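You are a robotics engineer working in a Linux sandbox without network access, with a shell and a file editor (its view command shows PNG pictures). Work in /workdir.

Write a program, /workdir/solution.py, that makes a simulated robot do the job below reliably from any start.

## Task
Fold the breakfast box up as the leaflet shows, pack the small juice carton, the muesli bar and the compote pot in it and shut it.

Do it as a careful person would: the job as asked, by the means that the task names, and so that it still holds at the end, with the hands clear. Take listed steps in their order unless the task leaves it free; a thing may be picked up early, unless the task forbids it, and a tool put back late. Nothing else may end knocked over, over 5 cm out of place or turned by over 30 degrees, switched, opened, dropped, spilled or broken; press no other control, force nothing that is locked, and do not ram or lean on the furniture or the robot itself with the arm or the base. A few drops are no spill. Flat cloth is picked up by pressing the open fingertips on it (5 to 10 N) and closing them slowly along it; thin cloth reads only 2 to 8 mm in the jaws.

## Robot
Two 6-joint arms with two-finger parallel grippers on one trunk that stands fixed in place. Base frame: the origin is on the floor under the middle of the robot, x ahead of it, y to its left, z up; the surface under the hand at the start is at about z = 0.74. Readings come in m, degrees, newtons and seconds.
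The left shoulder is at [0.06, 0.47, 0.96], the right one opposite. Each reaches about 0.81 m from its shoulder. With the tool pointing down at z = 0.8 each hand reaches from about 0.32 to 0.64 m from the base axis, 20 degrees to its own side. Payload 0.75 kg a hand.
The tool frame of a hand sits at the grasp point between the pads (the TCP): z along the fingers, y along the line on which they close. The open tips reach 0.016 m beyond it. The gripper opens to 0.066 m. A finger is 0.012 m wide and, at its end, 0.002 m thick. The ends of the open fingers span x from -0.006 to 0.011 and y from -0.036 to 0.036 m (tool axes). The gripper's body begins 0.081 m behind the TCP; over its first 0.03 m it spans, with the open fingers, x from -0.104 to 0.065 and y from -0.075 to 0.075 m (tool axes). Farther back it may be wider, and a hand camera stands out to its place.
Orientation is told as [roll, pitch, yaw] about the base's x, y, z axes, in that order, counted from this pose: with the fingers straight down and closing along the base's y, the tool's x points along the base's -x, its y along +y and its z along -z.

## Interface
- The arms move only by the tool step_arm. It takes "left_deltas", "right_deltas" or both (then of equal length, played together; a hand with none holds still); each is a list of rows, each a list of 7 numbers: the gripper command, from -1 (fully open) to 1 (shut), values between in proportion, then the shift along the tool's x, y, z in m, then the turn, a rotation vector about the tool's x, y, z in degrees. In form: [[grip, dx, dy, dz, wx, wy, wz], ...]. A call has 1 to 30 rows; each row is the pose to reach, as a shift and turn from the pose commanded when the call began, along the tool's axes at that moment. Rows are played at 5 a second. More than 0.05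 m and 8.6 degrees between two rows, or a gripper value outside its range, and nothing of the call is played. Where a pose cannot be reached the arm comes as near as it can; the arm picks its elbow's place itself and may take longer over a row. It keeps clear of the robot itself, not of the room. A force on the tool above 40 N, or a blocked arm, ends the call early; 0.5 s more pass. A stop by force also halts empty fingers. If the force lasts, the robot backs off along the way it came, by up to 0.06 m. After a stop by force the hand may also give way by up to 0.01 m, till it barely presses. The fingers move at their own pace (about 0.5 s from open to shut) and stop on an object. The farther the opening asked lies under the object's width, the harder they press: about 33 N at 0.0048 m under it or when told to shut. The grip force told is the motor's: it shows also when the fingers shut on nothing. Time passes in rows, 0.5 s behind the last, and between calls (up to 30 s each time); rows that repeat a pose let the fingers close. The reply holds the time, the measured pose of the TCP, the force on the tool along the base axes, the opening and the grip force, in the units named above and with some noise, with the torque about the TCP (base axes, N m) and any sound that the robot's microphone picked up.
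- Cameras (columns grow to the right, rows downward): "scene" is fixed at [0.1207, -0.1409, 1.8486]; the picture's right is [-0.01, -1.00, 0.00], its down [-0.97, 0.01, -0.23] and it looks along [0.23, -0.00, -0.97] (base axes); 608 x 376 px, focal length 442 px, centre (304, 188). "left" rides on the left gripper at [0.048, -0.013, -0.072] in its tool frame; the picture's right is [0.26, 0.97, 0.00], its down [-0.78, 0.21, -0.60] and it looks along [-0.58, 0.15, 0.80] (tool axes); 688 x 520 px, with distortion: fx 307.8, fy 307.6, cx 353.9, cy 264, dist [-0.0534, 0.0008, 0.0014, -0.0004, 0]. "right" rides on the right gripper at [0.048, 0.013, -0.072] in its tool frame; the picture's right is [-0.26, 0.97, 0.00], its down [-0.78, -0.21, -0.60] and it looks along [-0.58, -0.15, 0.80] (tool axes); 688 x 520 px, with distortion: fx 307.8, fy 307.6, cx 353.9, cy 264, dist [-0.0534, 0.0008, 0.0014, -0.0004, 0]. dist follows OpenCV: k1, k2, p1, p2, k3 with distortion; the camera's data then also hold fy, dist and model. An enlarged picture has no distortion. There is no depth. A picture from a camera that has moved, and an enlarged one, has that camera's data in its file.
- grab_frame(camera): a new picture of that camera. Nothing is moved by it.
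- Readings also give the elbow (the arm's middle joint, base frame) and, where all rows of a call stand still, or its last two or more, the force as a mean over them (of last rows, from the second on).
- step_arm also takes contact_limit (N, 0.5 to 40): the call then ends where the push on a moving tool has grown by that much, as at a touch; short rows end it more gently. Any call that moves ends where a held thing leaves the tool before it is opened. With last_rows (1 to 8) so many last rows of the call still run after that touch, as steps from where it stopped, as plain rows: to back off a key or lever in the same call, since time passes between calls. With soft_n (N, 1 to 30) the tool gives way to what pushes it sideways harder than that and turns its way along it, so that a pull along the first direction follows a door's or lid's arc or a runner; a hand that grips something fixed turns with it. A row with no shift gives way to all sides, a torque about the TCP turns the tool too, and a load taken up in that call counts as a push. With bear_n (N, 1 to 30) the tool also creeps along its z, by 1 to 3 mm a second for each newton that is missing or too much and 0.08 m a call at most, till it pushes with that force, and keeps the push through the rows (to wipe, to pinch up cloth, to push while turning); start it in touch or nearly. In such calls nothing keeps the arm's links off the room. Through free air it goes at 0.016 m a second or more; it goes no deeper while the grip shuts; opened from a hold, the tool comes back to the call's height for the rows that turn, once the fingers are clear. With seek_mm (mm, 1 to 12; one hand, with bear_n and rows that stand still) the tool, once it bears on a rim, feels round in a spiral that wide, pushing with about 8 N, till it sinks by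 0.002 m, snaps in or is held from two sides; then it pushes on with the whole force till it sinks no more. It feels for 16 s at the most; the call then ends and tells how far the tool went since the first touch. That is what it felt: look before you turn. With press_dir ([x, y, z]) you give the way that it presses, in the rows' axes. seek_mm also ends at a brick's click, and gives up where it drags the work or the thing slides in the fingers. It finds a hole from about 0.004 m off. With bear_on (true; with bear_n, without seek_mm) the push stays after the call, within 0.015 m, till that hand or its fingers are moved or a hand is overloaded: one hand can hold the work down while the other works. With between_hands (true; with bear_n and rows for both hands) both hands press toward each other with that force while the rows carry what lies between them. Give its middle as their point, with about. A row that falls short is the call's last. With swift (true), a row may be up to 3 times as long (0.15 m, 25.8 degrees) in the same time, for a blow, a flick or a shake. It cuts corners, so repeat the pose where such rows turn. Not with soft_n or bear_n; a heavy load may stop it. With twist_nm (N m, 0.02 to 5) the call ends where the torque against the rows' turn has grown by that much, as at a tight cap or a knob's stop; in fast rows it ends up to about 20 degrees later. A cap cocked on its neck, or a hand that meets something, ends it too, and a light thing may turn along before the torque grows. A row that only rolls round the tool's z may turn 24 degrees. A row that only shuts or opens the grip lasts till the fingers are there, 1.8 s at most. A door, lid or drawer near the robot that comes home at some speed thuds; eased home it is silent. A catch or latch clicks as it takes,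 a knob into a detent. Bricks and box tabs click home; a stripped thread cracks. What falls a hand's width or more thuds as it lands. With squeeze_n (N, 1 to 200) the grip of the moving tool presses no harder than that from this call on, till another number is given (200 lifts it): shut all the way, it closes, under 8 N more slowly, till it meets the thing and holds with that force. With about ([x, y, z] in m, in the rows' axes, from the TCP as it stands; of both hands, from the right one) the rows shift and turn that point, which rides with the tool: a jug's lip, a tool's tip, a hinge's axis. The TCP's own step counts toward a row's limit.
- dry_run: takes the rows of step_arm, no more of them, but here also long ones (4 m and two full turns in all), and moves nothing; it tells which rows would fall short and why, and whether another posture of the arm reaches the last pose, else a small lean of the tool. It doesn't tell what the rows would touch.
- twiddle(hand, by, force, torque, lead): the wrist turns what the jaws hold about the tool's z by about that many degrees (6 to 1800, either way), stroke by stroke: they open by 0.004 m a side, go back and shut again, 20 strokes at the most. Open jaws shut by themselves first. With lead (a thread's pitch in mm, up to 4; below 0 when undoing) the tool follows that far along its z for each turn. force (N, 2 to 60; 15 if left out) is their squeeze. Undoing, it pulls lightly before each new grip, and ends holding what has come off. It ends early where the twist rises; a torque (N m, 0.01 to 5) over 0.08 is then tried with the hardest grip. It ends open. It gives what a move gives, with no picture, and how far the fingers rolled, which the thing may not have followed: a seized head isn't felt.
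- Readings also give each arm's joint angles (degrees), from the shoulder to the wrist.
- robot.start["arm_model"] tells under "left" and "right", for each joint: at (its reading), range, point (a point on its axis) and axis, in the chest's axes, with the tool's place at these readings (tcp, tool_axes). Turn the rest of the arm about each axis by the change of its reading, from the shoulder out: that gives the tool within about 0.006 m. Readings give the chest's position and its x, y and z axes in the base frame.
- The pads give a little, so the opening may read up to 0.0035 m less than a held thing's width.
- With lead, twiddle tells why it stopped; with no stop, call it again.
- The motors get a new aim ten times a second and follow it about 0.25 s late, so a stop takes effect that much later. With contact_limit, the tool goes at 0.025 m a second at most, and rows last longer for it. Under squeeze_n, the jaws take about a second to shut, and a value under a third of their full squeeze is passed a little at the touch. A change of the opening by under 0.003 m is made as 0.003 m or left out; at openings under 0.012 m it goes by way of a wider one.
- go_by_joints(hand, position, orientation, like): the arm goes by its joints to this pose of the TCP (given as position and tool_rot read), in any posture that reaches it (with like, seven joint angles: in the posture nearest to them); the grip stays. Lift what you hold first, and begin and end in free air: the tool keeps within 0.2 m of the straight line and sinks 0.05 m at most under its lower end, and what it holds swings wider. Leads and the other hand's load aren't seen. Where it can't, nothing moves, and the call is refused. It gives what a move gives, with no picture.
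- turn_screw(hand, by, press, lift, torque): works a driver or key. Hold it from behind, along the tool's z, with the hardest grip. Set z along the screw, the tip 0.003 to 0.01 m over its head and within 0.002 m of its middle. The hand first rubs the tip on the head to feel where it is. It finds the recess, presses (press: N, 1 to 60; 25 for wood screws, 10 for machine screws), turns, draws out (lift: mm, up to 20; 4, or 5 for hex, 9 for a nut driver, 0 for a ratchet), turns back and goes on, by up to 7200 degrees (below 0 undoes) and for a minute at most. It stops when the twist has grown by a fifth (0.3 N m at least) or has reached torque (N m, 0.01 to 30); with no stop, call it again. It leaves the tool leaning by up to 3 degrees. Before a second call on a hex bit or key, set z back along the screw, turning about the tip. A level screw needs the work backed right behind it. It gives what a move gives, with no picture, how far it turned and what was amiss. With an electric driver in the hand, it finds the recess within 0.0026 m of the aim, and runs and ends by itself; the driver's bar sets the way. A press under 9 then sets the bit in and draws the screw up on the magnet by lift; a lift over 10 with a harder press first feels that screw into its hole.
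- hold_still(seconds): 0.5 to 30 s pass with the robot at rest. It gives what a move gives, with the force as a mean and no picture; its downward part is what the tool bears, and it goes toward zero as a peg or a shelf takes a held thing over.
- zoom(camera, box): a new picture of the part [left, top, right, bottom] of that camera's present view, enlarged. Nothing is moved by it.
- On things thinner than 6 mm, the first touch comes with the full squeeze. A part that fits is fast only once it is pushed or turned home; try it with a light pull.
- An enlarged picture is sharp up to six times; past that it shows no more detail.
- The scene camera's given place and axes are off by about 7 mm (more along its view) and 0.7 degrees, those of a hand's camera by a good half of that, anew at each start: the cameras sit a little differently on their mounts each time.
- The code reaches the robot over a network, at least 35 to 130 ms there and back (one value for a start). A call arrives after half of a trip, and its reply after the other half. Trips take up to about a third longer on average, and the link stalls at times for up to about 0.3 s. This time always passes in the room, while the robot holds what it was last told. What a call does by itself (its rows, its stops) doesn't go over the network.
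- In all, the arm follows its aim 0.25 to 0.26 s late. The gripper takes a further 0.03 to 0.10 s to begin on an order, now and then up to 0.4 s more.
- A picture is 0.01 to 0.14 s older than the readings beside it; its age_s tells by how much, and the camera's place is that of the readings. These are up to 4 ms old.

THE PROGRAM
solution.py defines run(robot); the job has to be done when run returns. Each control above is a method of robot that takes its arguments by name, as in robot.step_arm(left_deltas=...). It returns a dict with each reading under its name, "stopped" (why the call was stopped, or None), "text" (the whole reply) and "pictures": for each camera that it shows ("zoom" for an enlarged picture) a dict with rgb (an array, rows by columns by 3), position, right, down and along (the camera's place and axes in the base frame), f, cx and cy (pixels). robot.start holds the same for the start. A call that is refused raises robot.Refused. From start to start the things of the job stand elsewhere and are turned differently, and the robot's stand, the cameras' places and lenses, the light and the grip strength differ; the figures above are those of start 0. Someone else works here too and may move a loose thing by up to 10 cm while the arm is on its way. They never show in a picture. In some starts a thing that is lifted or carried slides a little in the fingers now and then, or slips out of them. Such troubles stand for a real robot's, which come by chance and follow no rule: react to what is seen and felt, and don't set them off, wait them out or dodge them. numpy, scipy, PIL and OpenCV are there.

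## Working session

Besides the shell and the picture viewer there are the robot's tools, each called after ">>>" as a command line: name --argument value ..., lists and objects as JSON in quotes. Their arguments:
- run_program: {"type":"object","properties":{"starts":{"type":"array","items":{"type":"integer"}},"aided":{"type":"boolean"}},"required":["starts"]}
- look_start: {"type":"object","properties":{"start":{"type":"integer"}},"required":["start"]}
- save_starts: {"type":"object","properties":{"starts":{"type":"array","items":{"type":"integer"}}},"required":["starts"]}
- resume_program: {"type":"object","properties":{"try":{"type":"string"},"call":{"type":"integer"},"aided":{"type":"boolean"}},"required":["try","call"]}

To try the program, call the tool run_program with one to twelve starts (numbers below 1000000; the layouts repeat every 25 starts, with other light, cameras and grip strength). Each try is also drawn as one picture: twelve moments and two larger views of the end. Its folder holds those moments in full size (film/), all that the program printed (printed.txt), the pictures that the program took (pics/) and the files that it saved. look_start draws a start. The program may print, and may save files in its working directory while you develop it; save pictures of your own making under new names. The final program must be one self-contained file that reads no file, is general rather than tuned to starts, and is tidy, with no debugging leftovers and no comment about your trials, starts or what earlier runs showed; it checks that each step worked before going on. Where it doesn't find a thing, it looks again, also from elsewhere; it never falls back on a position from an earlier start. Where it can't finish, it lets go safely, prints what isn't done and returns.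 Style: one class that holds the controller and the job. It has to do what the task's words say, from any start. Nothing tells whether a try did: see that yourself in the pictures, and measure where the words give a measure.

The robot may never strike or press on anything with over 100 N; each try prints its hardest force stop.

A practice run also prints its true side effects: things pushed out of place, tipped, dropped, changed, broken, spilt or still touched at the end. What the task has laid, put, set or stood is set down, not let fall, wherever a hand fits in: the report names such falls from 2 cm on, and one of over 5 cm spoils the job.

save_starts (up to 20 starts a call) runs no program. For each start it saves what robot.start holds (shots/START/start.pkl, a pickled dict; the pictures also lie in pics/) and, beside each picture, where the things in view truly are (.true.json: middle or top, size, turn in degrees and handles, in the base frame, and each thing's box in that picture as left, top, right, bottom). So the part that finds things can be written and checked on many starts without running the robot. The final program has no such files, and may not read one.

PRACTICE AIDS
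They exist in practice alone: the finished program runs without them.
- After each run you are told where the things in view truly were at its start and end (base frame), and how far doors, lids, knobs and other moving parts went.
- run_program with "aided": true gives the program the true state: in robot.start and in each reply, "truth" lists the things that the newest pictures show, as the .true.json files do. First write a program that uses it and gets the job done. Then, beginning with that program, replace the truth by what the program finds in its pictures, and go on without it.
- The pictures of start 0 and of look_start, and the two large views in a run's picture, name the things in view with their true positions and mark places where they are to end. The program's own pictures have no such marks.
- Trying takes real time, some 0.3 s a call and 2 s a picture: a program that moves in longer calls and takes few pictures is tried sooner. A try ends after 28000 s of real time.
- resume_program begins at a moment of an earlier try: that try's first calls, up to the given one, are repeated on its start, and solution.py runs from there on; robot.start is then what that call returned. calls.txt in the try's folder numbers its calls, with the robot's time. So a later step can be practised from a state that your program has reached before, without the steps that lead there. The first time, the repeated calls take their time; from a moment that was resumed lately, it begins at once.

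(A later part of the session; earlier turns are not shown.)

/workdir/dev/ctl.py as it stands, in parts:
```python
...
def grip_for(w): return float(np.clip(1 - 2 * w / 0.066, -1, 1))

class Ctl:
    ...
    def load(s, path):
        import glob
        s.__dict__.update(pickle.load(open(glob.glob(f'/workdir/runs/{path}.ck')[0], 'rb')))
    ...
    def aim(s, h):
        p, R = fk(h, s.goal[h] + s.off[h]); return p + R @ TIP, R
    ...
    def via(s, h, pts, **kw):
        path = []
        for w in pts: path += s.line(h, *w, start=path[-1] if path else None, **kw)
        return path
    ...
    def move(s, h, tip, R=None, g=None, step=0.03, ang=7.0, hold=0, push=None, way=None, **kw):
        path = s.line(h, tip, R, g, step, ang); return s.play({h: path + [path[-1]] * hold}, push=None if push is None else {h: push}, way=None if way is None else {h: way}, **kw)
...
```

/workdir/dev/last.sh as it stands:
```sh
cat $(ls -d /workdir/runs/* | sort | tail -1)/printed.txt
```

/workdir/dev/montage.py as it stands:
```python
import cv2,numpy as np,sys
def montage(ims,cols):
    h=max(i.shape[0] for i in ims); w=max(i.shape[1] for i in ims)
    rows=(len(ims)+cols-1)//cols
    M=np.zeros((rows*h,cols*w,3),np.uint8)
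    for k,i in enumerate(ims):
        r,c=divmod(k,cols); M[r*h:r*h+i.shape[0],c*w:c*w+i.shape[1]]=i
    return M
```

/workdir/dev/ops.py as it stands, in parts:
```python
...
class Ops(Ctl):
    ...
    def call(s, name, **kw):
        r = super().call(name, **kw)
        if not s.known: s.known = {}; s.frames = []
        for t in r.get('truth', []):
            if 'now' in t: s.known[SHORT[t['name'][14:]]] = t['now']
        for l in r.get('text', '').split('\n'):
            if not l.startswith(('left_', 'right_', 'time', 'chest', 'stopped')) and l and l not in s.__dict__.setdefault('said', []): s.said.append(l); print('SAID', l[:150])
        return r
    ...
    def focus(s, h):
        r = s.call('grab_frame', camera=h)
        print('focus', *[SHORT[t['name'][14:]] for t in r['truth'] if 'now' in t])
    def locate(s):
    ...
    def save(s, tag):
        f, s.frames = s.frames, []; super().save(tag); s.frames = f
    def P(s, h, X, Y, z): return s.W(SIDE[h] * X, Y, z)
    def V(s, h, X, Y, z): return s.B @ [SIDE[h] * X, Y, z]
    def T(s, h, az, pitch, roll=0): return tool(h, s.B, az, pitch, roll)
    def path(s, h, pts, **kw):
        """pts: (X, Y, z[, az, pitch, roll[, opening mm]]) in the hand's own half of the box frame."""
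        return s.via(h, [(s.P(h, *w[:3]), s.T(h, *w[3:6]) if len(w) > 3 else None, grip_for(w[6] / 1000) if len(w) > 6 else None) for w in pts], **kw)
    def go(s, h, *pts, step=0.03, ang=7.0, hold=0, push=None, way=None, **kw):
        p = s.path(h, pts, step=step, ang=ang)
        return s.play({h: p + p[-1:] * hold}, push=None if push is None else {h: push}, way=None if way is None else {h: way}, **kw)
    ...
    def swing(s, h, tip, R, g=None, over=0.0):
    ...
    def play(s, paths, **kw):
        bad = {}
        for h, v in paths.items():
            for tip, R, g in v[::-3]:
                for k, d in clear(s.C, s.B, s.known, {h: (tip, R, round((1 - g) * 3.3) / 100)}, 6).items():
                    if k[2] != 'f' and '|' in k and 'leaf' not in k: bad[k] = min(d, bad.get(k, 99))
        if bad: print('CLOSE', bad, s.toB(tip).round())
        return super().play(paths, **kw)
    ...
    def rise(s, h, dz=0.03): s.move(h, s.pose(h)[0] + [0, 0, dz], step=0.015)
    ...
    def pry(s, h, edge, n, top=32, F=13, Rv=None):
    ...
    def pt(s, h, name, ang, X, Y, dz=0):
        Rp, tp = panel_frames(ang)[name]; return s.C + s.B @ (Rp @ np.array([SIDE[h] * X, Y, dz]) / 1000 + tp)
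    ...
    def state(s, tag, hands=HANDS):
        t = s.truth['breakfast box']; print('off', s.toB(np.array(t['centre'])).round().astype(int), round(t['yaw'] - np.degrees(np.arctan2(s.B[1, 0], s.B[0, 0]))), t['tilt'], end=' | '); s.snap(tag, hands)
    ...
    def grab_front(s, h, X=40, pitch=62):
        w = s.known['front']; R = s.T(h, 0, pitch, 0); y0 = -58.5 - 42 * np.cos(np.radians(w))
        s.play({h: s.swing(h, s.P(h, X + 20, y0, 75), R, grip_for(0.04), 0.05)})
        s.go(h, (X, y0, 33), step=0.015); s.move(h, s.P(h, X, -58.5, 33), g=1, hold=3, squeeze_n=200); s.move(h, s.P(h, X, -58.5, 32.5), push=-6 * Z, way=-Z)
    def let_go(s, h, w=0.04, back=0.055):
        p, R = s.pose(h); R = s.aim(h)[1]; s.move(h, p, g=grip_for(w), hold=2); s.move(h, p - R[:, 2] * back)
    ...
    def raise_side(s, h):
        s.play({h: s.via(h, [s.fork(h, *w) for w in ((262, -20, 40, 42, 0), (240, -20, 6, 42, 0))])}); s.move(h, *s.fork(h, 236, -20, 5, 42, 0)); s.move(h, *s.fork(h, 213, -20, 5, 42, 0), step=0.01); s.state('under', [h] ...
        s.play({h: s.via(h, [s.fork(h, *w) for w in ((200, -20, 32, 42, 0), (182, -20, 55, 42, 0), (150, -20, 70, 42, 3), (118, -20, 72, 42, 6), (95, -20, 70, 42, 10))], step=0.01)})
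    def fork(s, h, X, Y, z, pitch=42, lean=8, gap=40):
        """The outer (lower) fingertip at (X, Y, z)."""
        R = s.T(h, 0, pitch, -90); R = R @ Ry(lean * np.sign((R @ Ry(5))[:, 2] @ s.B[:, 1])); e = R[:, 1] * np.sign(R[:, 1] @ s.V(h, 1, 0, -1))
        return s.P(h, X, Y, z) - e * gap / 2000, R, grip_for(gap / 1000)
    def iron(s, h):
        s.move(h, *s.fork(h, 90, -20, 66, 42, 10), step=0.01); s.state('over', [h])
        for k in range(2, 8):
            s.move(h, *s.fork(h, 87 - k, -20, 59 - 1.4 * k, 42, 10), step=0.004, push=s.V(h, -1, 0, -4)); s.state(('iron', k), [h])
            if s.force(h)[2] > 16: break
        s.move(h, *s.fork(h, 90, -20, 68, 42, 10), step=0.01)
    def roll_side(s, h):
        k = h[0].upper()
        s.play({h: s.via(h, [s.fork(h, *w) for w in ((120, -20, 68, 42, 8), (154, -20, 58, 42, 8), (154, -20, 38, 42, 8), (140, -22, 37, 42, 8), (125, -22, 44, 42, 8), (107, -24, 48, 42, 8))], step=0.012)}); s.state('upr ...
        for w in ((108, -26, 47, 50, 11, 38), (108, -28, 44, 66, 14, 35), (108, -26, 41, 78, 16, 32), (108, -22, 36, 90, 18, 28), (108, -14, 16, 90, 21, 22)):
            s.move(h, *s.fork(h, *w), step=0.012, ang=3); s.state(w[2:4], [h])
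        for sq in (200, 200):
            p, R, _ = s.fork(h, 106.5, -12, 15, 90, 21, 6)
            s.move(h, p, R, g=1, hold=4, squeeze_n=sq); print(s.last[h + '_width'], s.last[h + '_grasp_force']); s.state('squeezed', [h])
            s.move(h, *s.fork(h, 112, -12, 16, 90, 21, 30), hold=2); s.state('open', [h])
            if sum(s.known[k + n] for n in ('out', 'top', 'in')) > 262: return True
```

>>> resume_program --try "049_start14" --call 330 --aided true

```text
start 14: the program ran to its end; ended at 566 s after 58 calls; force stops 0; side effects: takeaway front is still touched; picture: runs/050_start14/film.png
truly, at the start (base frame, m): breakfast box middle [0.292, 0.058, 0.741], turned -88.0 degrees; small juice carton middle [0.486, -0.257, 0.756], turned 114.0 degrees; breakfast box inside top [0.296, 0.058, 0.742], turned -88.0 degrees; muesli bar middle [0.459, 0.269, 0.749], turned 77.0 degrees; compote pot middle [0.666, -0.156, 0.757], turned 39.0 degrees; breakfast box right outer wall middle [0.297, -0.077, 0.741], turned to 0.0 degrees (shut 90.0, open 0.0); breakfast box right wall top middle [0.298, -0.108, 0.741], turned to 0.0 degrees (shut 90.0, open 0.0); breakfast box left outer wall middle [0.288, 0.193, 0.741], turned to 0.0 degrees (shut 90.0, open 0.0); breakfast box right inner wall middle [0.299, -0.139, 0.741], turned to 0.0 degrees (shut 90.0, open 0.0); breakfast box right front ear middle [0.211, -0.074, 0.741], turned to -0.0 degrees (shut 90.0, open 0.0); breakfast box left back ear middle [0.374, 0.19, 0.741], turned to 0.0 degrees (shut 90.0, open 0.0); breakfast box left wall top middle [0.287, 0.224, 0.741], turned to 0.0 degrees (shut 90.0, open 0.0); breakfast box left inner wall middle [0.286, 0.255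, 0.741], turned to 0.0 degrees (shut 90.0, open 0.0); breakfast box right back ear middle [0.383, -0.069, 0.741], turned to 0.0 degrees (shut 90.0, open 0.0); breakfast box left front ear middle [0.202, 0.184, 0.741], turned to -0.0 degrees (shut 90.0, open 0.0); breakfast box back wall middle [0.38, 0.061, 0.741], turned to -0.0 degrees (shut 90.0, open 0.0)
truly, at the end (base frame, m): breakfast box middle [0.39, -0.006, 0.741], turned -93.0 degrees; breakfast box inside top [0.394, -0.007, 0.742], turned -93.0 degrees; muesli bar middle [0.331, 0.45, 0.749], turned -180.0 degrees; compote pot middle [0.442, -0.453, 0.757], turned 18.0 degrees; breakfast box front wall middle [0.332, -0.003, 0.77], turned to 90.1 degrees (shut 90.0, open 0.0); breakfast box right front ear middle [0.351, -0.108, 0.768], turned to 89.5 degrees (shut 90.0, open 0.0); breakfast box right inner wall middle [0.384, -0.107, 0.771], turned to 95.4 degrees (shut 90.0, open 0.0); breakfast box right wall top middle [0.384, -0.11, 0.799], turned to 83.8 degrees (shut 90.0, open 0.0); breakfast box right outer wall middle [0.384, -0.112, 0.77], turned to 89.6 degrees (shut 90.0, open 0.0); breakfast box back wall middle [0.448, -0.01, 0.77], turned to 90.8 degrees (shut 90.0, open 0.0); breakfast box lid middle [0.44, -0.009, 0.856], turned to 6.6 degrees (shut 90.0, open 0.0); breakfast box left inner wall middle [0.402, 0.19, 0.741], turned to 0.4 degrees (shut 90.0, open 0.0); breakfast box left front ear middle [0.364, 0.1, 0.768], turned to 87.4 degrees (shut 90.0, open 0.0); breakfast box left lid wing middle [0.453, 0.108, 0.859], turned to -17.5 degrees (shut 90.0, open 0.0); breakfast box left wall top middle [0.4, 0.16, 0.741], turned to 0.1 degrees (shut 90.0, open 0.0); breakfast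 box right lid wing middle [0.432, -0.128, 0.858], turned to 1.3 degrees (shut 90.0, open 0.0)
truly, parts that move: breakfast box right outer wall turns from 90 (shut) to 0 (open) degrees: 0 at the start, 0 to 90.6 on the way, 89.6 at the end; breakfast box right wall top turns from 90 (shut) to 0 (open) degrees: 0 at the start, 0 to 102.9 on the way, 83.8 at the end; breakfast box left outer wall turns from 90 (shut) to 0 (open) degrees: 0 at the start, -1.2 to 0.3 on the way, 0 at the end; breakfast box right inner wall turns from 90 (shut) to 0 (open) degrees: 0 at the start, 0 to 103.5 on the way, 95.4 at the end; breakfast box right front ear turns from 90 (shut) to 0 (open) degrees: -0 at the start, -0 to 92.3 on the way, 89.5 at the end; breakfast box left back ear turns from 90 (shut) to 0 (open) degrees: 0 at the start, 0 to 91.3 on the way, 91 at the end; breakfast box left wall top turns from 90 (shut) to 0 (open) degrees: 0 at the start, -0.3 to 0.3 on the way, 0.1 at the end; breakfast box left inner wall turns from 90 (shut) to 0 (open) degrees: 0 at the start, 0 to 0.7 on the way, 0.4 at the end
t the tool's z of: [110.0, -230.0]
off [8 6 1] -4 0 | under l[-207  -16   18]F[-7 -6  6] back 91
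SAID left joints allow a turn about the tool's z of: [120.0, -220.0]
off [8 6 1] -3 0 | over l[-77 -19  80]F[-6 -6  4] back 91
CLOSE {'l.d405|Lwing': 6} [-72. -20.  71.]
SAID left joints allow a turn about the tool's z of: [120.0, -230.0]
off [8 6 1] -3 0 | ('iron', 2) l[-71 -22  70]F[-8 -7 13] back 91
CLOSE {'l.d405|Lwing': 4} [-71. -20.  70.]
off [8 6 1] -3 0 | ('iron', 3) l[-71 -22  69]F[ -8 -10  13] back 91
CLOSE {'l.d405|Lwing': 3} [-70. -20.  68.]
off [8 6 1] -3 0 | ('iron', 4) l[-69 -22  69]F[-10  -9  15] back 91
CLOSE {'l.d405|Lwing': 1} [-69. -20.  67.]
off [8 6 1] -3 0 | ('iron', 5) l[-68 -22  69]F[-10  -9  16] back 91
off [8 6 1] -3 0 | upright l[-94 -24  62]F[-5 -5  2] back 91
SAID left joints allow a turn about the tool's z of: [130.0, -220.0]
off [8 6 1] -3 0 | (47, 50) l[-93 -26  59]F[-1  0 -7] back 91
off [8 6 1] -3 0 | (44, 66) l[-91 -29  50]F[-8 -6  3] back 91
CLOSE {'l.d405|lid': 1, 'l.d405|tuck': 3, 'l.d405|Lwing': 2} [-92. -27.  48.]
SAID left joints allow a turn about the tool's z of: [240.0, -110.0]
off [8 6 1] -3 0 | (41, 78) l[-92 -27  44]F[-9 -5  2] back 91
CLOSE {'l.d405|lid': -1, 'l.d405|tuck': -1, 'l.d405|Lwing': -1} [-93. -24.  41.]
SAID left joints allow a turn about the tool's z of: [240.0, -100.0]
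off [8 6 1] -3 0 | (36, 90) l[-94 -22  36]F[-10  -5   3] back 91
CLOSE {'l.d405|lid': -1, 'l.d405|tuck': 1, 'l.d405|Lwing': -1} [-97. -14.  16.]
SAID left joints allow a turn about the tool's z of: [250.0, -90.0]
off [8 6 1] -3 0 | (16, 90) l[-96 -14  19]F[3 2 5] back 91
CLOSE {'l.d405|lid': -1, 'l.d405|tuck': 0, 'l.d405|Lwing': -1} [-104.  -12.   15.]
SAID left joints allow a turn about the tool's z of: [250.0, -100.0]
0.0008 32.8
off [7 5 1] -3 0 | squeezed l[-99 -14  18]F[9 4 1] back 91
CLOSE {'l.d405|lid': -1, 'l.d405|tuck': -1, 'l.d405|Lwing': -1} [-97. -12.  16.]
off [7 5 1] -3 0 | open l[-98 -12  16]F[-9 -5  4] back 91
CLOSE {'l.d405|lid': -1, 'l.d405|tuck': 0, 'l.d405|Lwing': -1} [-104.  -12.   15.]
0.0008 33.3
off [6 5 1] -2 0 | squeezed l[-100  -12   16]F[12  8  0] back 91
CLOSE {'l.d405|lid': -1, 'l.d405|tuck': -1, 'l.d405|Lwing': -1} [-97. -12.  16.]
off [6 5 1] -2 0 | open l[-96 -11  16]F[-7 -4  4] back 91
CLOSE {'l.d405|tuck': 3} [-97. -30.  80.]
box [  0.3899  -0.0062 -93.3516] tilt 0 Lbear 91 Lfear 87 Lwing -18 Rbear 90 Rfear 90 Rin 95 Rout 90 Rtop 84 back 91 front 90 lid 7
CHECKPOINT G call 388
None 291.21311378479004
```

```bash
cd /workdir; sh dev/last.sh | head -c -1900
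```

```text
SAID right joints allow a turn about the tool's z of: [100.0, -240.0]
SAID left joints allow a turn about the tool's z of: [280.0, -70.0]
SAID left joints allow a turn about the tool's z of: [260.0, -80.0]
SAID taken
box [  0.385   -0.0002 -90.7928] tilt 0 Lbear 91 Lfear 91 back 86 front 90
SAID right joints allow a turn about the tool's z of: [60.0, -290.0]
SAID right joints allow a turn about the tool's z of: [60.0, -280.0]
SAID right joints allow a turn about the tool's z of: [70.0, -280.0]
box [  0.3848  -0.0001 -90.6757] tilt 0 Lbear 91 Lfear 91 back 86 front 90
SAID left joints allow a turn about the tool's z of: [200.0, -140.0]
SAID left joints allow a turn about the tool's z of: [210.0, -140.0]
CLOSE {'l.d405|lid': 0, 'l.d405|Lwing': -1} [-198.  -12.    7.]
SAID left joints allow a turn about the tool's z of: [230.0, -110.0]
SAID the left forearm leant on something, up to 18 N
CLOSE {'l.d405|Lwing': -1, 'l.mount|lid': 1, 'l.mount|Lwing': -1, 'l.body|lid': -1, 'l.body|tuck': -1, 'l.body|Lwing': 0} [-194.  -12.   18.]
SAID the left forearm leant on something, up to 7 N
CLOSE {'l.rail|Lwing': 0, 'l.mount|Lwing': -1, 'l.body|lid': 0, 'l.body|tuck': -1, 'l.body|Lwing': -1} [-217.    3.   52.]
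SAID left joints allow a turn about the tool's z of: [220.0, -120.0]
SAID the left forearm leant on something, up to 4 N
pry 24.3 0.0524 7.6 to 36 0.0498 0.1 Lbear 91 Lfear 91 back 91 front 90 -> Lbear 91 Lfear 91 back 91 front 91
focus front Rfear Lin Rin Rtop Rout Ltop Lout Lfear back Lbear lid
CLOSE {'l.body|Lwing': 5} [-223.   -1.   52.]
SAID left joints allow a turn about the tool's z of: [110.0, -230.0]
off [8 6 1] -4 0 | under l[-207  -16   18]F[-7 -6  6] back 91
SAID left joints allow a turn about the tool's z of: [120.0, -220.0]
off [8 6 1] -3 0 | over l[-77 -19  80]F[-6 -6  4] back 91
CLOSE {'l.d405|Lwing': 6} [-72. -20.  71.]
SAID left joints allow a turn about the tool's z of: [120.0, -230.0]
off [8 6 1] -3 0 | ('iron', 2) l[-71 -22  70]F[-8 -7 13] back 91
CLOSE {'l.d405|Lwing': 4} [-71. -20.  70.]
off [8 6 1] -3 0 | ('iron', 3) l[-71 -22  69]F[ -8 -10  13] back 91
CLOSE {'l.d405|Lwing': 3} [-70. -20.  68.]
off [8 6 1] -3 0 | ('iron', 4) l[-69 -22  69]
```

```bash
cd /workdir; python - <<'E'
t=open('dev/ops.py').read()
t=t.replace("'chest', 'stopped'))","'chest', 'stopped', 'left joints', 'right joints', 'taken'))")
t=t.replace("if k[2] != 'f' and '|' in k and 'leaf' not in k:","if k[2] != 'f' and '|' in k and 'leaf' not in k and d < 1:")
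t=t.replace("; s.state(w[2:4], [h])","").replace("; s.state(('iron', k), [h])","")
t=t.replace("        s.move(h, *s.fork(h, 90, -20, 68, 42, 10), step=0.01)","        s.state(('iron', k), [h]); s.move(h, *s.fork(h, 90, -20, 68, 42, 10), step=0.01)")
open('dev/ops.py','w').write(t)
E
cat > solution.py <<'E'
import sys; sys.path.insert(0,'/workdir/dev')
from ops import *
def run(robot):
    t0=time.time(); s=Ops(robot); s.load('049*/F'); h,g='right','left'
    s.go(h,(200,-40,110),(300,-40,110)); s.let_go(g); s.go(g,(200,-40,120)); h,g=g,h
    s.only=('back','front','L'); s.locate()
    s.pry(h,s.P(h,226,-25,0),s.V(h,1,0,0),top=36,Rv=s.T(h,0,90,90)); s.play({h:s.swing(h,*s.fork(h,262,-20,40,42,0))}); s.locate(); s.grab_front(g); s.focus(h); s.only=('back','Lin','Lout','Ltop')
    s.raise_side(h); s.iron(h); ok=s.roll_side(h); s.move(h,*s.fork(h,112,-30,80,90,21,30)); s.go(h,(200,-40,110)); s.only=(); s.locate(); s.save('G'); print(ok,time.time()-t0)
E
```

```text
(no output)
```

>>> resume_program --try "049_start14" --call 330 --aided true

```text
start 14: the program ran to its end; ended at 582 s after 59 calls; force stops 0; side effects: takeaway front is still touched; picture: runs/051_start14/film.png
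truly, at the start (base frame, m): breakfast box middle [0.292, 0.058, 0.741], turned -88.0 degrees; small juice carton middle [0.486, -0.257, 0.756], turned 114.0 degrees; breakfast box inside top [0.296, 0.058, 0.742], turned -88.0 degrees; muesli bar middle [0.459, 0.269, 0.749], turned 77.0 degrees; compote pot middle [0.666, -0.156, 0.757], turned 39.0 degrees; breakfast box right outer wall middle [0.297, -0.077, 0.741], turned to 0.0 degrees (shut 90.0, open 0.0); breakfast box right wall top middle [0.298, -0.108, 0.741], turned to 0.0 degrees (shut 90.0, open 0.0); breakfast box left outer wall middle [0.288, 0.193, 0.741], turned to 0.0 degrees (shut 90.0, open 0.0); breakfast box right inner wall middle [0.299, -0.139, 0.741], turned to 0.0 degrees (shut 90.0, open 0.0); breakfast box right front ear middle [0.211, -0.074, 0.741], turned to -0.0 degrees (shut 90.0, open 0.0); breakfast box left back ear middle [0.374, 0.19, 0.741], turned to 0.0 degrees (shut 90.0, open 0.0); breakfast box left wall top middle [0.287, 0.224, 0.741], turned to 0.0 degrees (shut 90.0, open 0.0); breakfast box left inner wall middle [0.286, 0.255, 0.741], turned to 0.0 degrees (shut 90.0, open 0.0); breakfast box right back ear middle [0.383, -0.069, 0.741], turned to 0.0 degrees (shut 90.0, open 0.0); breakfast box left front ear middle [0.202, 0.184, 0.741], turned to -0.0 degrees (shut 90.0, open 0.0); breakfast box back wall middle [0.38, 0.061, 0.741], turned to -0.0 degrees (shut 90.0, open 0.0)
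truly, at the end (base frame, m): breakfast box middle [0.398, -0.01, 0.741], turned -95.0 degrees; breakfast box inside top [0.402, -0.011, 0.742], turned -95.0 degrees; muesli bar middle [0.331, 0.45, 0.749], turned -180.0 degrees; compote pot middle [0.442, -0.453, 0.757], turned 18.0 degrees; breakfast box front wall middle [0.34, -0.005, 0.77], turned to 89.9 degrees (shut 90.0, open 0.0); breakfast box right front ear middle [0.356, -0.111, 0.768], turned to 89.5 degrees (shut 90.0, open 0.0); breakfast box right inner wall middle [0.389, -0.111, 0.771], turned to 95.5 degrees (shut 90.0, open 0.0); breakfast box right wall top middle [0.389, -0.114, 0.799], turned to 83.7 degrees (shut 90.0, open 0.0); breakfast box right outer wall middle [0.389, -0.116, 0.77], turned to 89.5 degrees (shut 90.0, open 0.0); breakfast box left inner wall middle [0.413, 0.152, 0.812], turned to 2.2 degrees (shut 90.0, open 0.0); breakfast box right back ear middle [0.425, -0.117, 0.771], turned to 89.5 degrees (shut 90.0, open 0.0); breakfast box left wall top middle [0.411, 0.134, 0.787], turned to 1.4 degrees (shut 90.0, open 0.0); breakfast box back wall middle [0.459, -0.016, 0.77], turned to 84.0 degrees (shut 90.0, open 0.0); breakfast box left front ear middle [0.375, 0.095, 0.768], turned to 90.1 degrees (shut 90.0, open 0.0); breakfast box left outer wall middle [0.409, 0.114, 0.763], turned to 49.7 degrees (shut 90.0, open 0.0); breakfast box lid middle [0.468, -0.017, 0.856], turned to 0.7 degrees (shut 90.0, open 0.0)
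truly, parts that move: breakfast box right outer wall turns from 90 (shut) to 0 (open) degrees: 0 at the start, 0 to 89.6 on the way, 89.5 at the end; breakfast box right wall top turns from 90 (shut) to 0 (open) degrees: 0 at the start, 0 to 83.7 on the way, 83.7 at the end; breakfast box left outer wall turns from 90 (shut) to 0 (open) degrees: 0 at the start, -0.1 to 91.5 on the way, 49.7 at the end; breakfast box right inner wall turns from 90 (shut) to 0 (open) degrees: 0 at the start, 0 to 96.6 on the way, 95.5 at the end; breakfast box right front ear turns from 90 (shut) to 0 (open) degrees: -0 at the start, -0 to 89.5 on the way, 89.5 at the end; breakfast box left back ear turns from 90 (shut) to 0 (open) degrees: 0 at the start, 0 to 105.6 on the way, 91.3 at the end; breakfast box left wall top turns from 90 (shut) to 0 (open) degrees: 0 at the start, -3.9 to 12.6 on the way, 1.4 at the end; breakfast box left inner wall turns from 90 (shut) to 0 (open) degrees: 0 at the start, -16 to 35 on the way, 2.2 at the end
box [  0.385   -0.0002 -90.793 ] tilt 0 Lbear 91 Lfear 91 back 86 front 90
pry 25.9 0.0538 11.9 to 36 0.0536 11.7 Lbear 91 Lfear 91 Lin 35 back 86 front 90 -> Lbear 91 Lfear 91 Lin 9 Ltop -2 back 86 front 90
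box [  0.386   0.    -90.803] tilt 0 Lbear 91 Lfear 91 Lin 9 Ltop -2 back 86 front 90
focus front Rin Rtop Rout Lin Rbear Ltop back Lout lid Lfear
off [0 0 1] 0 0 | under l[-201  -21   19]F[-3 -7  5] Lin 11 back 85
off [2 2 1] -1 0 | over l[-89  -8  80]F[-16  -7   9] Lin -8 Lout 91 Ltop 8 back 85
off [6 6 1] -2 0 | ('iron', 2) l[-86  -1  79]F[-25 -13  27] Lin -16 Lout 92 Ltop 13 back 85
off [5 5 1] -2 0 | upright l[-97 -22  61]F[-6 -5  3] Lin -3 Lout 81 Ltop -2 back 85
CLOSE {'l.rail|Lin': 0} [-97. -14.  16.]
CLOSE {'l.rail|Lin': -1} [-104.  -12.   15.]
0.0031 33.1
off [8 9 1] -3 0 | squeezed l[-98  -7  33]F[ 2  0 14] Lin -6 Lout 90 Ltop -2 back 85
CLOSE {'l.rail|Lin': 0} [-97. -12.  16.]
off [8 9 1] -3 0 | open l[-88  -7  33]F[-11  -8  21] Lin 10 Lout 84 Ltop 4 back 85
CLOSE {'l.rail|Lin': 0} [-104.  -12.   15.]
0.0032 33.6
off [11 12  1] -4 0 | squeezed l[-96  -3  33]F[ 8  5 10] Lin -5 Lout 90 Ltop -4 back 85
CLOSE {'l.rail|Lin': -1} [-97. -12.  16.]
off [11 12  1] -4 0 | open l[-89  -3  34]F[-8 -4 19] Lin -2 Lout 90 back 85
box [  0.3981  -0.0104 -95.0601] tilt 0 Lbear 91 Lfear 90 Lin 2 Lout 50 Rbear 90 Rfear 90 Rin 96 Rout 90 Rtop 84 back 84 front 90
CHECKPOINT G call 389
None 267.64768075942993
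```

```bash
cd /workdir; python - <<'E'
t=open('dev/ops.py').read()
t=t.replace("((200, -20, 32, 42, 0), (182, -20, 55, 42, 0), (150, -20, 70, 42, 3), (118, -20, 72, 42, 6), (95, -20, 70, 42, 10))","((200, -20, 32, 42, 0, 64), (182, -20, 55, 42, 0, 64), (155, -20, 74, 42, 3, 64), (120, -20, 84, 42, 6, 64), (92, -20, 80, 42, 10, 64), (86, -20, 70, 42, 10, 64))")
open('dev/ops.py','w').write(t)
E
sed -i 's/s.grab_front(g); s.focus(h);/s.grab_front(g); s.focus(h); s.save("F2");/' solution.py
```

```text
(no output)
```

>>> resume_program --try "049_start14" --call 330 --aided true

```text
start 14: the program ran to its end; ended at 592 s after 64 calls; force stops 0; side effects: takeaway front is still touched; picture: runs/052_start14/film.png
truly, at the start (base frame, m): breakfast box middle [0.292, 0.058, 0.741], turned -88.0 degrees; small juice carton middle [0.486, -0.257, 0.756], turned 114.0 degrees; breakfast box inside top [0.296, 0.058, 0.742], turned -88.0 degrees; muesli bar middle [0.459, 0.269, 0.749], turned 77.0 degrees; compote pot middle [0.666, -0.156, 0.757], turned 39.0 degrees; breakfast box right outer wall middle [0.297, -0.077, 0.741], turned to 0.0 degrees (shut 90.0, open 0.0); breakfast box right wall top middle [0.298, -0.108, 0.741], turned to 0.0 degrees (shut 90.0, open 0.0); breakfast box left outer wall middle [0.288, 0.193, 0.741], turned to 0.0 degrees (shut 90.0, open 0.0); breakfast box right inner wall middle [0.299, -0.139, 0.741], turned to 0.0 degrees (shut 90.0, open 0.0); breakfast box right front ear middle [0.211, -0.074, 0.741], turned to -0.0 degrees (shut 90.0, open 0.0); breakfast box left back ear middle [0.374, 0.19, 0.741], turned to 0.0 degrees (shut 90.0, open 0.0); breakfast box left wall top middle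 [0.287, 0.224, 0.741], turned to 0.0 degrees (shut 90.0, open 0.0); breakfast box left inner wall middle [0.286, 0.255, 0.741], turned to 0.0 degrees (shut 90.0, open 0.0); breakfast box right back ear middle [0.383, -0.069, 0.741], turned to 0.0 degrees (shut 90.0, open 0.0); breakfast box left front ear middle [0.202, 0.184, 0.741], turned to -0.0 degrees (shut 90.0, open 0.0); breakfast box back wall middle [0.38, 0.061, 0.741], turned to -0.0 degrees (shut 90.0, open 0.0)
truly, at the end (base frame, m): breakfast box middle [0.387, 0.002, 0.741], turned -91.0 degrees; breakfast box inside top [0.391, 0.002, 0.742], turned -91.0 degrees; muesli bar middle [0.331, 0.45, 0.749], turned -180.0 degrees; compote pot middle [0.442, -0.453, 0.757], turned 18.0 degrees; breakfast box front wall middle [0.328, 0.003, 0.77], turned to 89.3 degrees (shut 90.0, open 0.0); breakfast box right front ear middle [0.352, -0.101, 0.769], turned to 89.5 degrees (shut 90.0, open 0.0); breakfast box right inner wall middle [0.385, -0.099, 0.771], turned to 95.5 degrees (shut 90.0, open 0.0); breakfast box right wall top middle [0.385, -0.101, 0.799], turned to 83.8 degrees (shut 90.0, open 0.0); breakfast box right outer wall middle [0.385, -0.104, 0.77], turned to 89.6 degrees (shut 90.0, open 0.0); breakfast box left inner wall middle [0.39, 0.152, 0.784], turned to 6.0 degrees (shut 90.0, open 0.0); breakfast box left wall top middle [0.39, 0.164, 0.756], turned to 94.7 degrees (shut 90.0, open 0.0); breakfast box back wall middle [0.445, 0.001, 0.77], turned to 90.8 degrees (shut 90.0, open 0.0); breakfast box left lid wing middle [0.445, 0.12, 0.858], turned to -0.1 degrees (shut 90.0, open 0.0); breakfast box left front ear middle [0.356, 0.103, 0.769], turned to 97.6 degrees (shut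 90.0, open 0.0); breakfast box left outer wall middle [0.39, 0.137, 0.747], turned to 12.5 degrees (shut 90.0, open 0.0); breakfast box lid middle [0.443, 0.001, 0.856], turned to 1.1 degrees (shut 90.0, open 0.0)
truly, parts that move: breakfast box right outer wall turns from 90 (shut) to 0 (open) degrees: 0 at the start, 0 to 89.6 on the way, 89.6 at the end; breakfast box right wall top turns from 90 (shut) to 0 (open) degrees: 0 at the start, 0 to 83.8 on the way, 83.8 at the end; breakfast box left outer wall turns from 90 (shut) to 0 (open) degrees: 0 at the start, -0.1 to 90.5 on the way, 12.5 at the end; breakfast box right inner wall turns from 90 (shut) to 0 (open) degrees: 0 at the start, 0 to 96.6 on the way, 95.5 at the end; breakfast box right front ear turns from 90 (shut) to 0 (open) degrees: -0 at the start, -0 to 89.5 on the way, 89.5 at the end; breakfast box left back ear turns from 90 (shut) to 0 (open) degrees: 0 at the start, 0 to 117.1 on the way, 91.3 at the end; breakfast box left wall top turns from 90 (shut) to 0 (open) degrees: 0 at the start, -0.6 to 163.4 on the way, 94.7 at the end; breakfast box left inner wall turns from 90 (shut) to 0 (open) degrees: 0 at the start, -81.7 to 35 on the way, 6 at the end
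box [  0.385   -0.0002 -90.793 ] tilt 0 Lbear 91 Lfear 91 back 86 front 90
pry 26.4 0.0552 16.5 to 36 0.0552 16.3 Lbear 91 Lfear 92 Lin 35 back 86 front 90 -> Lbear 91 Lfear 91 Lin 9 back 86 front 89
box [  0.3857   0.0012 -90.9388] tilt 0 Lbear 91 Lfear 91 Lin 9 back 86 front 89
focus front Rin Rtop Rout Lin Rbear Ltop back Lout lid Lfear
CHECKPOINT F2 call 364
off [-1  0  1] 0 0 | under l[-201  -20   19]F[-4 -6  5] Lin 12 back 86
off [-1  0  1] 0 0 | over l[-77 -19  84]F[2 2 6] Lin 35 Lout 79 Ltop 56 back 86
CLOSE {'l.d405|Lwing': 0} [-68. -20.  65.]
CLOSE {'l.d405|Lwing': 0} [-67. -20.  64.]
off [-1  0  1] 0 0 | ('iron', 7) l[-65 -18  70]F[-7 -5 16] Lin 24 Lout 90 Ltop 83 back 86
off [9 8 1] -4 0 | upright l[-119    3   66]F[-22  -6  15] Lin -82 Lout 46 Ltop 139 back 86
0.0209 33.0
off [9 8 1] -4 0 | squeezed l[-117    4   23]F[0 4 7] Lin -20 Ltop 163 back 86
off [8 8 1] -4 0 | open l[-101   -7   17]F[-11  -4   4] Lin 6 Lout 4 Ltop 159 back 86
0.0 26.1
off [4 5 1] -2 0 | squeezed l[-97 -13  18]F[13  6 -4] Lin 12 Ltop 149 back 86
off [-1  1  1] 0 0 | open l[-86 -20  19]F[-4 -6  4] Lin 22 Ltop 138 back 91
box [  0.387    0.0022 -91.0666] tilt 0 Lbear 91 Lfear 98 Lin 6 Lout 12 Ltop 95 Rbear 90 Rfear 90 Rin 96 Rout 90 Rtop 84 back 91 front 89
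CHECKPOINT G call 394
None 308.8917450904846
```

```bash
cd /workdir; python - <<'E'
t=open('dev/ops.py').read()
t=t.replace("((120, -20, 68, 42, 8), (154, -20, 58, 42, 8), (154, -20, 38, 42, 8), (140, -22, 37, 42, 8), (125, -22, 44, 42, 8), (107, -24, 48, 42, 8))","((110, -20, 72, 42, 8, 10), (185, -20, 66, 42, 8, 10), (180, -20, 38, 42, 8, 36), (140, -22, 38, 42, 8, 36), (125, -22, 45, 42, 8, 36), (107, -24, 49, 42, 8, 36))")
t=t.replace("(108, -26, 47, 50, 11, 38)","(107.5, -26, 47, 50, 11, 36)")
open('dev/ops.py','w').write(t)
E
```

```text
(no output)
```

>>> resume_program --try "049_start14" --call 330 --aided true

```text
start 14: the program ran to its end; ended at 590 s after 62 calls; force stops 0; side effects: takeaway front is still touched; picture: runs/053_start14/film.png
truly, at the start (base frame, m): breakfast box middle [0.292, 0.058, 0.741], turned -88.0 degrees; small juice carton middle [0.486, -0.257, 0.756], turned 114.0 degrees; breakfast box inside top [0.296, 0.058, 0.742], turned -88.0 degrees; muesli bar middle [0.459, 0.269, 0.749], turned 77.0 degrees; compote pot middle [0.666, -0.156, 0.757], turned 39.0 degrees; breakfast box right outer wall middle [0.297, -0.077, 0.741], turned to 0.0 degrees (shut 90.0, open 0.0); breakfast box right wall top middle [0.298, -0.108, 0.741], turned to 0.0 degrees (shut 90.0, open 0.0); breakfast box left outer wall middle [0.288, 0.193, 0.741], turned to 0.0 degrees (shut 90.0, open 0.0); breakfast box right inner wall middle [0.299, -0.139, 0.741], turned to 0.0 degrees (shut 90.0, open 0.0); breakfast box right front ear middle [0.211, -0.074, 0.741], turned to -0.0 degrees (shut 90.0, open 0.0); breakfast box left back ear middle [0.374, 0.19, 0.741], turned to 0.0 degrees (shut 90.0,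 open 0.0); breakfast box left wall top middle [0.287, 0.224, 0.741], turned to 0.0 degrees (shut 90.0, open 0.0); breakfast box left inner wall middle [0.286, 0.255, 0.741], turned to 0.0 degrees (shut 90.0, open 0.0); breakfast box right back ear middle [0.383, -0.069, 0.741], turned to 0.0 degrees (shut 90.0, open 0.0); breakfast box left front ear middle [0.202, 0.184, 0.741], turned to -0.0 degrees (shut 90.0, open 0.0); breakfast box back wall middle [0.38, 0.061, 0.741], turned to -0.0 degrees (shut 90.0, open 0.0)
truly, at the end (base frame, m): breakfast box middle [0.389, -0.003, 0.741], turned -92.0 degrees; breakfast box inside top [0.393, -0.003, 0.742], turned -92.0 degrees; muesli bar middle [0.331, 0.45, 0.749], turned -180.0 degrees; compote pot middle [0.442, -0.453, 0.757], turned 18.0 degrees; breakfast box front wall middle [0.33, -0.001, 0.77], turned to 90.0 degrees (shut 90.0, open 0.0); breakfast box right front ear middle [0.352, -0.105, 0.768], turned to 89.5 degrees (shut 90.0, open 0.0); breakfast box right inner wall middle [0.385, -0.104, 0.771], turned to 95.5 degrees (shut 90.0, open 0.0); breakfast box right wall top middle [0.385, -0.107, 0.799], turned to 83.7 degrees (shut 90.0, open 0.0); breakfast box right outer wall middle [0.385, -0.109, 0.77], turned to 89.6 degrees (shut 90.0, open 0.0); breakfast box back wall middle [0.447, -0.005, 0.77], turned to 90.9 degrees (shut 90.0, open 0.0); breakfast box left wall top middle [0.392, 0.101, 0.8], turned to 73.9 degrees (shut 90.0, open 0.0); breakfast box left lid wing middle [0.449, 0.114, 0.858], turned to -0.1 degrees (shut 90.0, open 0.0); breakfast box left front ear middle [0.36, 0.102, 0.768], turned to 89.5 degrees (shut 90.0, open 0.0); breakfast box lid middle [0.444, -0.005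, 0.856], turned to 1.0 degrees (shut 90.0, open 0.0); breakfast box left outer wall middle [0.392, 0.103, 0.77], turned to 89.5 degrees (shut 90.0, open 0.0); breakfast box left inner wall middle [0.392, 0.096, 0.772], turned to 102.2 degrees (shut 90.0, open 0.0)
truly, parts that move: breakfast box right outer wall turns from 90 (shut) to 0 (open) degrees: 0 at the start, 0 to 89.6 on the way, 89.6 at the end; breakfast box right wall top turns from 90 (shut) to 0 (open) degrees: 0 at the start, 0 to 83.7 on the way, 83.7 at the end; breakfast box left outer wall turns from 90 (shut) to 0 (open) degrees: 0 at the start, -0.1 to 90.6 on the way, 89.5 at the end; breakfast box right inner wall turns from 90 (shut) to 0 (open) degrees: 0 at the start, 0 to 96.6 on the way, 95.5 at the end; breakfast box right front ear turns from 90 (shut) to 0 (open) degrees: -0 at the start, -0 to 89.5 on the way, 89.5 at the end; breakfast box left back ear turns from 90 (shut) to 0 (open) degrees: 0 at the start, 0 to 118.1 on the way, 89.5 at the end; breakfast box left wall top turns from 90 (shut) to 0 (open) degrees: 0 at the start, -1.1 to 102.7 on the way, 73.9 at the end; breakfast box left inner wall turns from 90 (shut) to 0 (open) degrees: 0 at the start, 0 to 105.9 on the way, 102.2 at the end
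box [  0.385   -0.0002 -90.793 ] tilt 0 Lbear 91 Lfear 91 back 86 front 90
pry 24.1 0.0552 16.9 to 36 0.0549 15.7 Lbear 91 Lfear 92 Lin 35 back 86 front 90 -> Lbear 91 Lfear 91 Lin 9 back 86 front 89
box [  0.3858  -0.0011 -90.9334] tilt 0 Lbear 91 Lfear 91 Lin 9 back 86 front 89
focus front Rin Rtop Rout Lin Rbear Ltop back Lout lid Lfear
CHECKPOINT F2 call 364
off [-1  0  1] 0 0 | under l[-200  -21   19]F[-3 -6  6] Lin 12 back 85
off [-1  0  1] 0 0 | over l[-76 -19  83]F[1 2 4] Lin 35 Lout 79 Ltop 57 back 85
CLOSE {'l.d405|Lwing': 0} [-68. -20.  65.]
CLOSE {'l.d405|Lwing': 0} [-67. -20.  64.]
off [-1  0  1] 0 0 | ('iron', 7) l[-64 -20  69]F[ 0  0 15] Lin 16 Lout 91 Ltop 89 back 85
off [-1  0  1] 0 0 | upright l[-97 -23  62]F[-5 -7  4] Lin 17 Lout 89 Ltop 47 back 85
0.0053 32.6
off [2 3 1] -1 0 | squeezed l[-102  -13   17]F[ 7  4 -2] Lin 106 Lout 90 Ltop 74 back 85
off [2 3 1] -1 0 | open l[-98 -12  16]F[-9 -6  2] Lin 102 Lout 90 Ltop 74 back 85
box [  0.3886  -0.003  -91.9947] tilt 0 Lbear 90 Lfear 90 Lin 102 Lout 90 Ltop 74 Rbear 90 Rfear 90 Rin 96 Rout 90 Rtop 84 back 91 front 90
CHECKPOINT G call 392
True 300.390656709671
```

```bash
cd /workdir; ls runs/053*/pics runs/053*/film
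```

```text
runs/053_start14/film:
00_494s.png
01_501s.png
02_501s.png
03_529s.png
04_529s.png
05_542s.png
06_542s.png
07_571s.png
08_571s.png
09_590s.png
10_590s.png
11_590s.png

runs/053_start14/pics:
376_right.json
376_right.png
381_scene.json
381_scene.png
382_left.json
382_left.png
383_right.json
383_right.png
384_zoom.json
384_zoom.png
385_zoom.json
385_zoom.png
386_zoom.json
386_zoom.png
400_scene.json
400_scene.png
401_left.json
401_left.png
402_right.json
402_right.png
403_zoom.json
403_zoom.png
404_zoom.json
404_zoom.png
405_zoom.json
405_zoom.png
411_left.json
411_left.png
435_scene.json
435_scene.png
436_left.json
436_left.png
437_right.json
437_right.png
438_zoom.json
438_zoom.png
439_zoom.json
439_zoom.png
440_zoom.json
440_zoom.png
```

View /workdir/runs/053_start14/film.png

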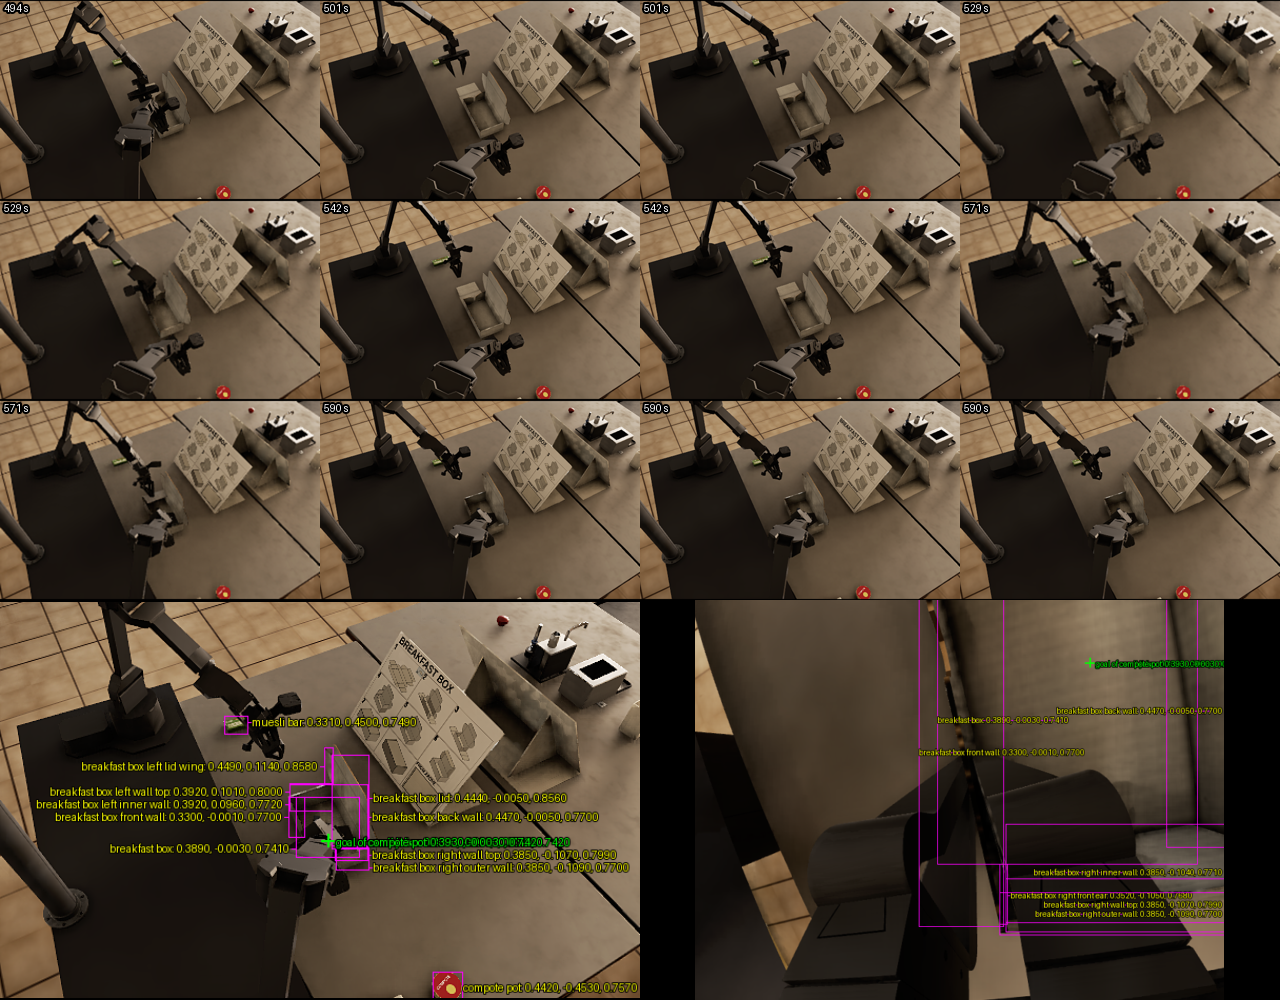

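```bash
cd /workdir; cat >> dev/ops.py <<'E'
    def lid_y(s, z):
        a = s.known; return 58.5 + 58 * np.cos(np.radians(a['back'])) + (z - 59) / np.tan(np.radians(a['back'] + a['lid']))
    def grab_lid(s, h):
        y = s.lid_y(100); s.play({h: s.swing(h, s.P(h, 175, y, 140), s.T(h, 0, 28, 0), grip_for(0.05))})
        s.go(h, (72, y, 95), step=0.015); s.move(h, s.P(h, 72, 58.5, 95), g=1, hold=3, squeeze_n=200)
    def tuck(s, h, wait=20):
        R = s.T(h, 0, 55, 0)
        def at(e, c=40, gap=66): return s.P(h, 20, 58.5 - c * np.sin(np.radians(e)) + gap / 2, 173.5 + c * np.cos(np.radians(e))), R, grip_for(gap / 1000)
        p = at(-35)[0]; s.play({h: s.swing(h, p + s.V(h, 0.1, 0, 0.04), R, -1)}); s.move(h, p + Z * 0.04); s.focus(h)
        s.play({h: s.via(h, [at(e) for e in np.linspace(-35, 130, 12)], step=0.012)}); s.state('tuck130', [h])
        s.play({h: s.via(h, [at(150, 38, 26), at(176, 36, 2)], step=0.006)}); s.move(h, at(176, 36, 2)[0], g=1, hold=2, squeeze_n=200); s.call('hold_still', seconds=wait); s.state('tuck', [h])
        s.play({h: s.via(h, [at(150, 38, 26), at(130, 40, 40), at(100, 40, 50), at(60, 40, 50)], step=0.008)}); s.move(h, s.aim(h)[0] + s.V(h, 0.16, 0, 0.02)); s.state('rest', [h])
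    def wing(s, h):
        R = s.T(h, 0, 28, 0)
        def at(e, c=38, gap=66): return s.P(h, 98 + c * np.cos(np.radians(e)), 58.5 - c * np.sin(np.radians(e)) + gap / 2, 118), R, grip_for(gap / 1000)
        s.move(h, *at(-15, 80))
        s.play({h: s.via(h, [at(e) for e in np.linspace(-28, 130, 12)], step=0.012)}); s.state('wing130', [h])
        s.play({h: s.via(h, [at(150, 36, 26), at(176, 34, 2)], step=0.006)}); s.move(h, at(176, 34, 2)[0], g=1, hold=2, squeeze_n=200); s.state('wing', [h])
        return s.via(h, [at(150, 36, 26), at(130, 38, 40), at(100, 38, 50), at(60, 38, 50), at(20, 100, 50)], step=0.008)
E
cat > solution.py <<'E'
import sys; sys.path.insert(0,'/workdir/dev')
from ops import *
def run(robot):
    t0=time.time(); s=Ops(robot); s.load('053*/G'); h,g='right','left'; s.only=('back','lid','tuck','wing')
    s.grab_lid(g); s.let_go(h); s.go(h,(200,-40,120)); s.tuck(h); a=s.wing(h)
    s.let_go(g,0.04,0.115); b=s.wing(g); s.play({h:a,g:b}); s.locate(); s.save('H')
    R=s.T(h,0,45,0)
    def at(l,u=95,dz=-6): return s.pt(h,'lid',dict(back=90,lid=l),20,116.5+u,dz),R,1
    s.grab_side=1
    s.play({g:s.swing(g,s.P(g,103,-20,75),s.T(g,0,40,0),1)}); 
    s.play({h:s.via(h,[(s.P(h,200,90,160),R,1),at(-20)])}); s.focus(h)
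    s.go(g,(150,-20,75))
    for l in (0,20,40,55,62,68,75,82,88,91):
        s.move(h,*at(l),step=0.01); s.state(l,[h])
    s.move(h,*at(91),push=-15*Z); s.state('press',[h]); s.rise(h,0.1); s.call('hold_still',seconds=3); s.only=(); s.locate(); print(time.time()-t0)
E
```

```text
(no output)
```

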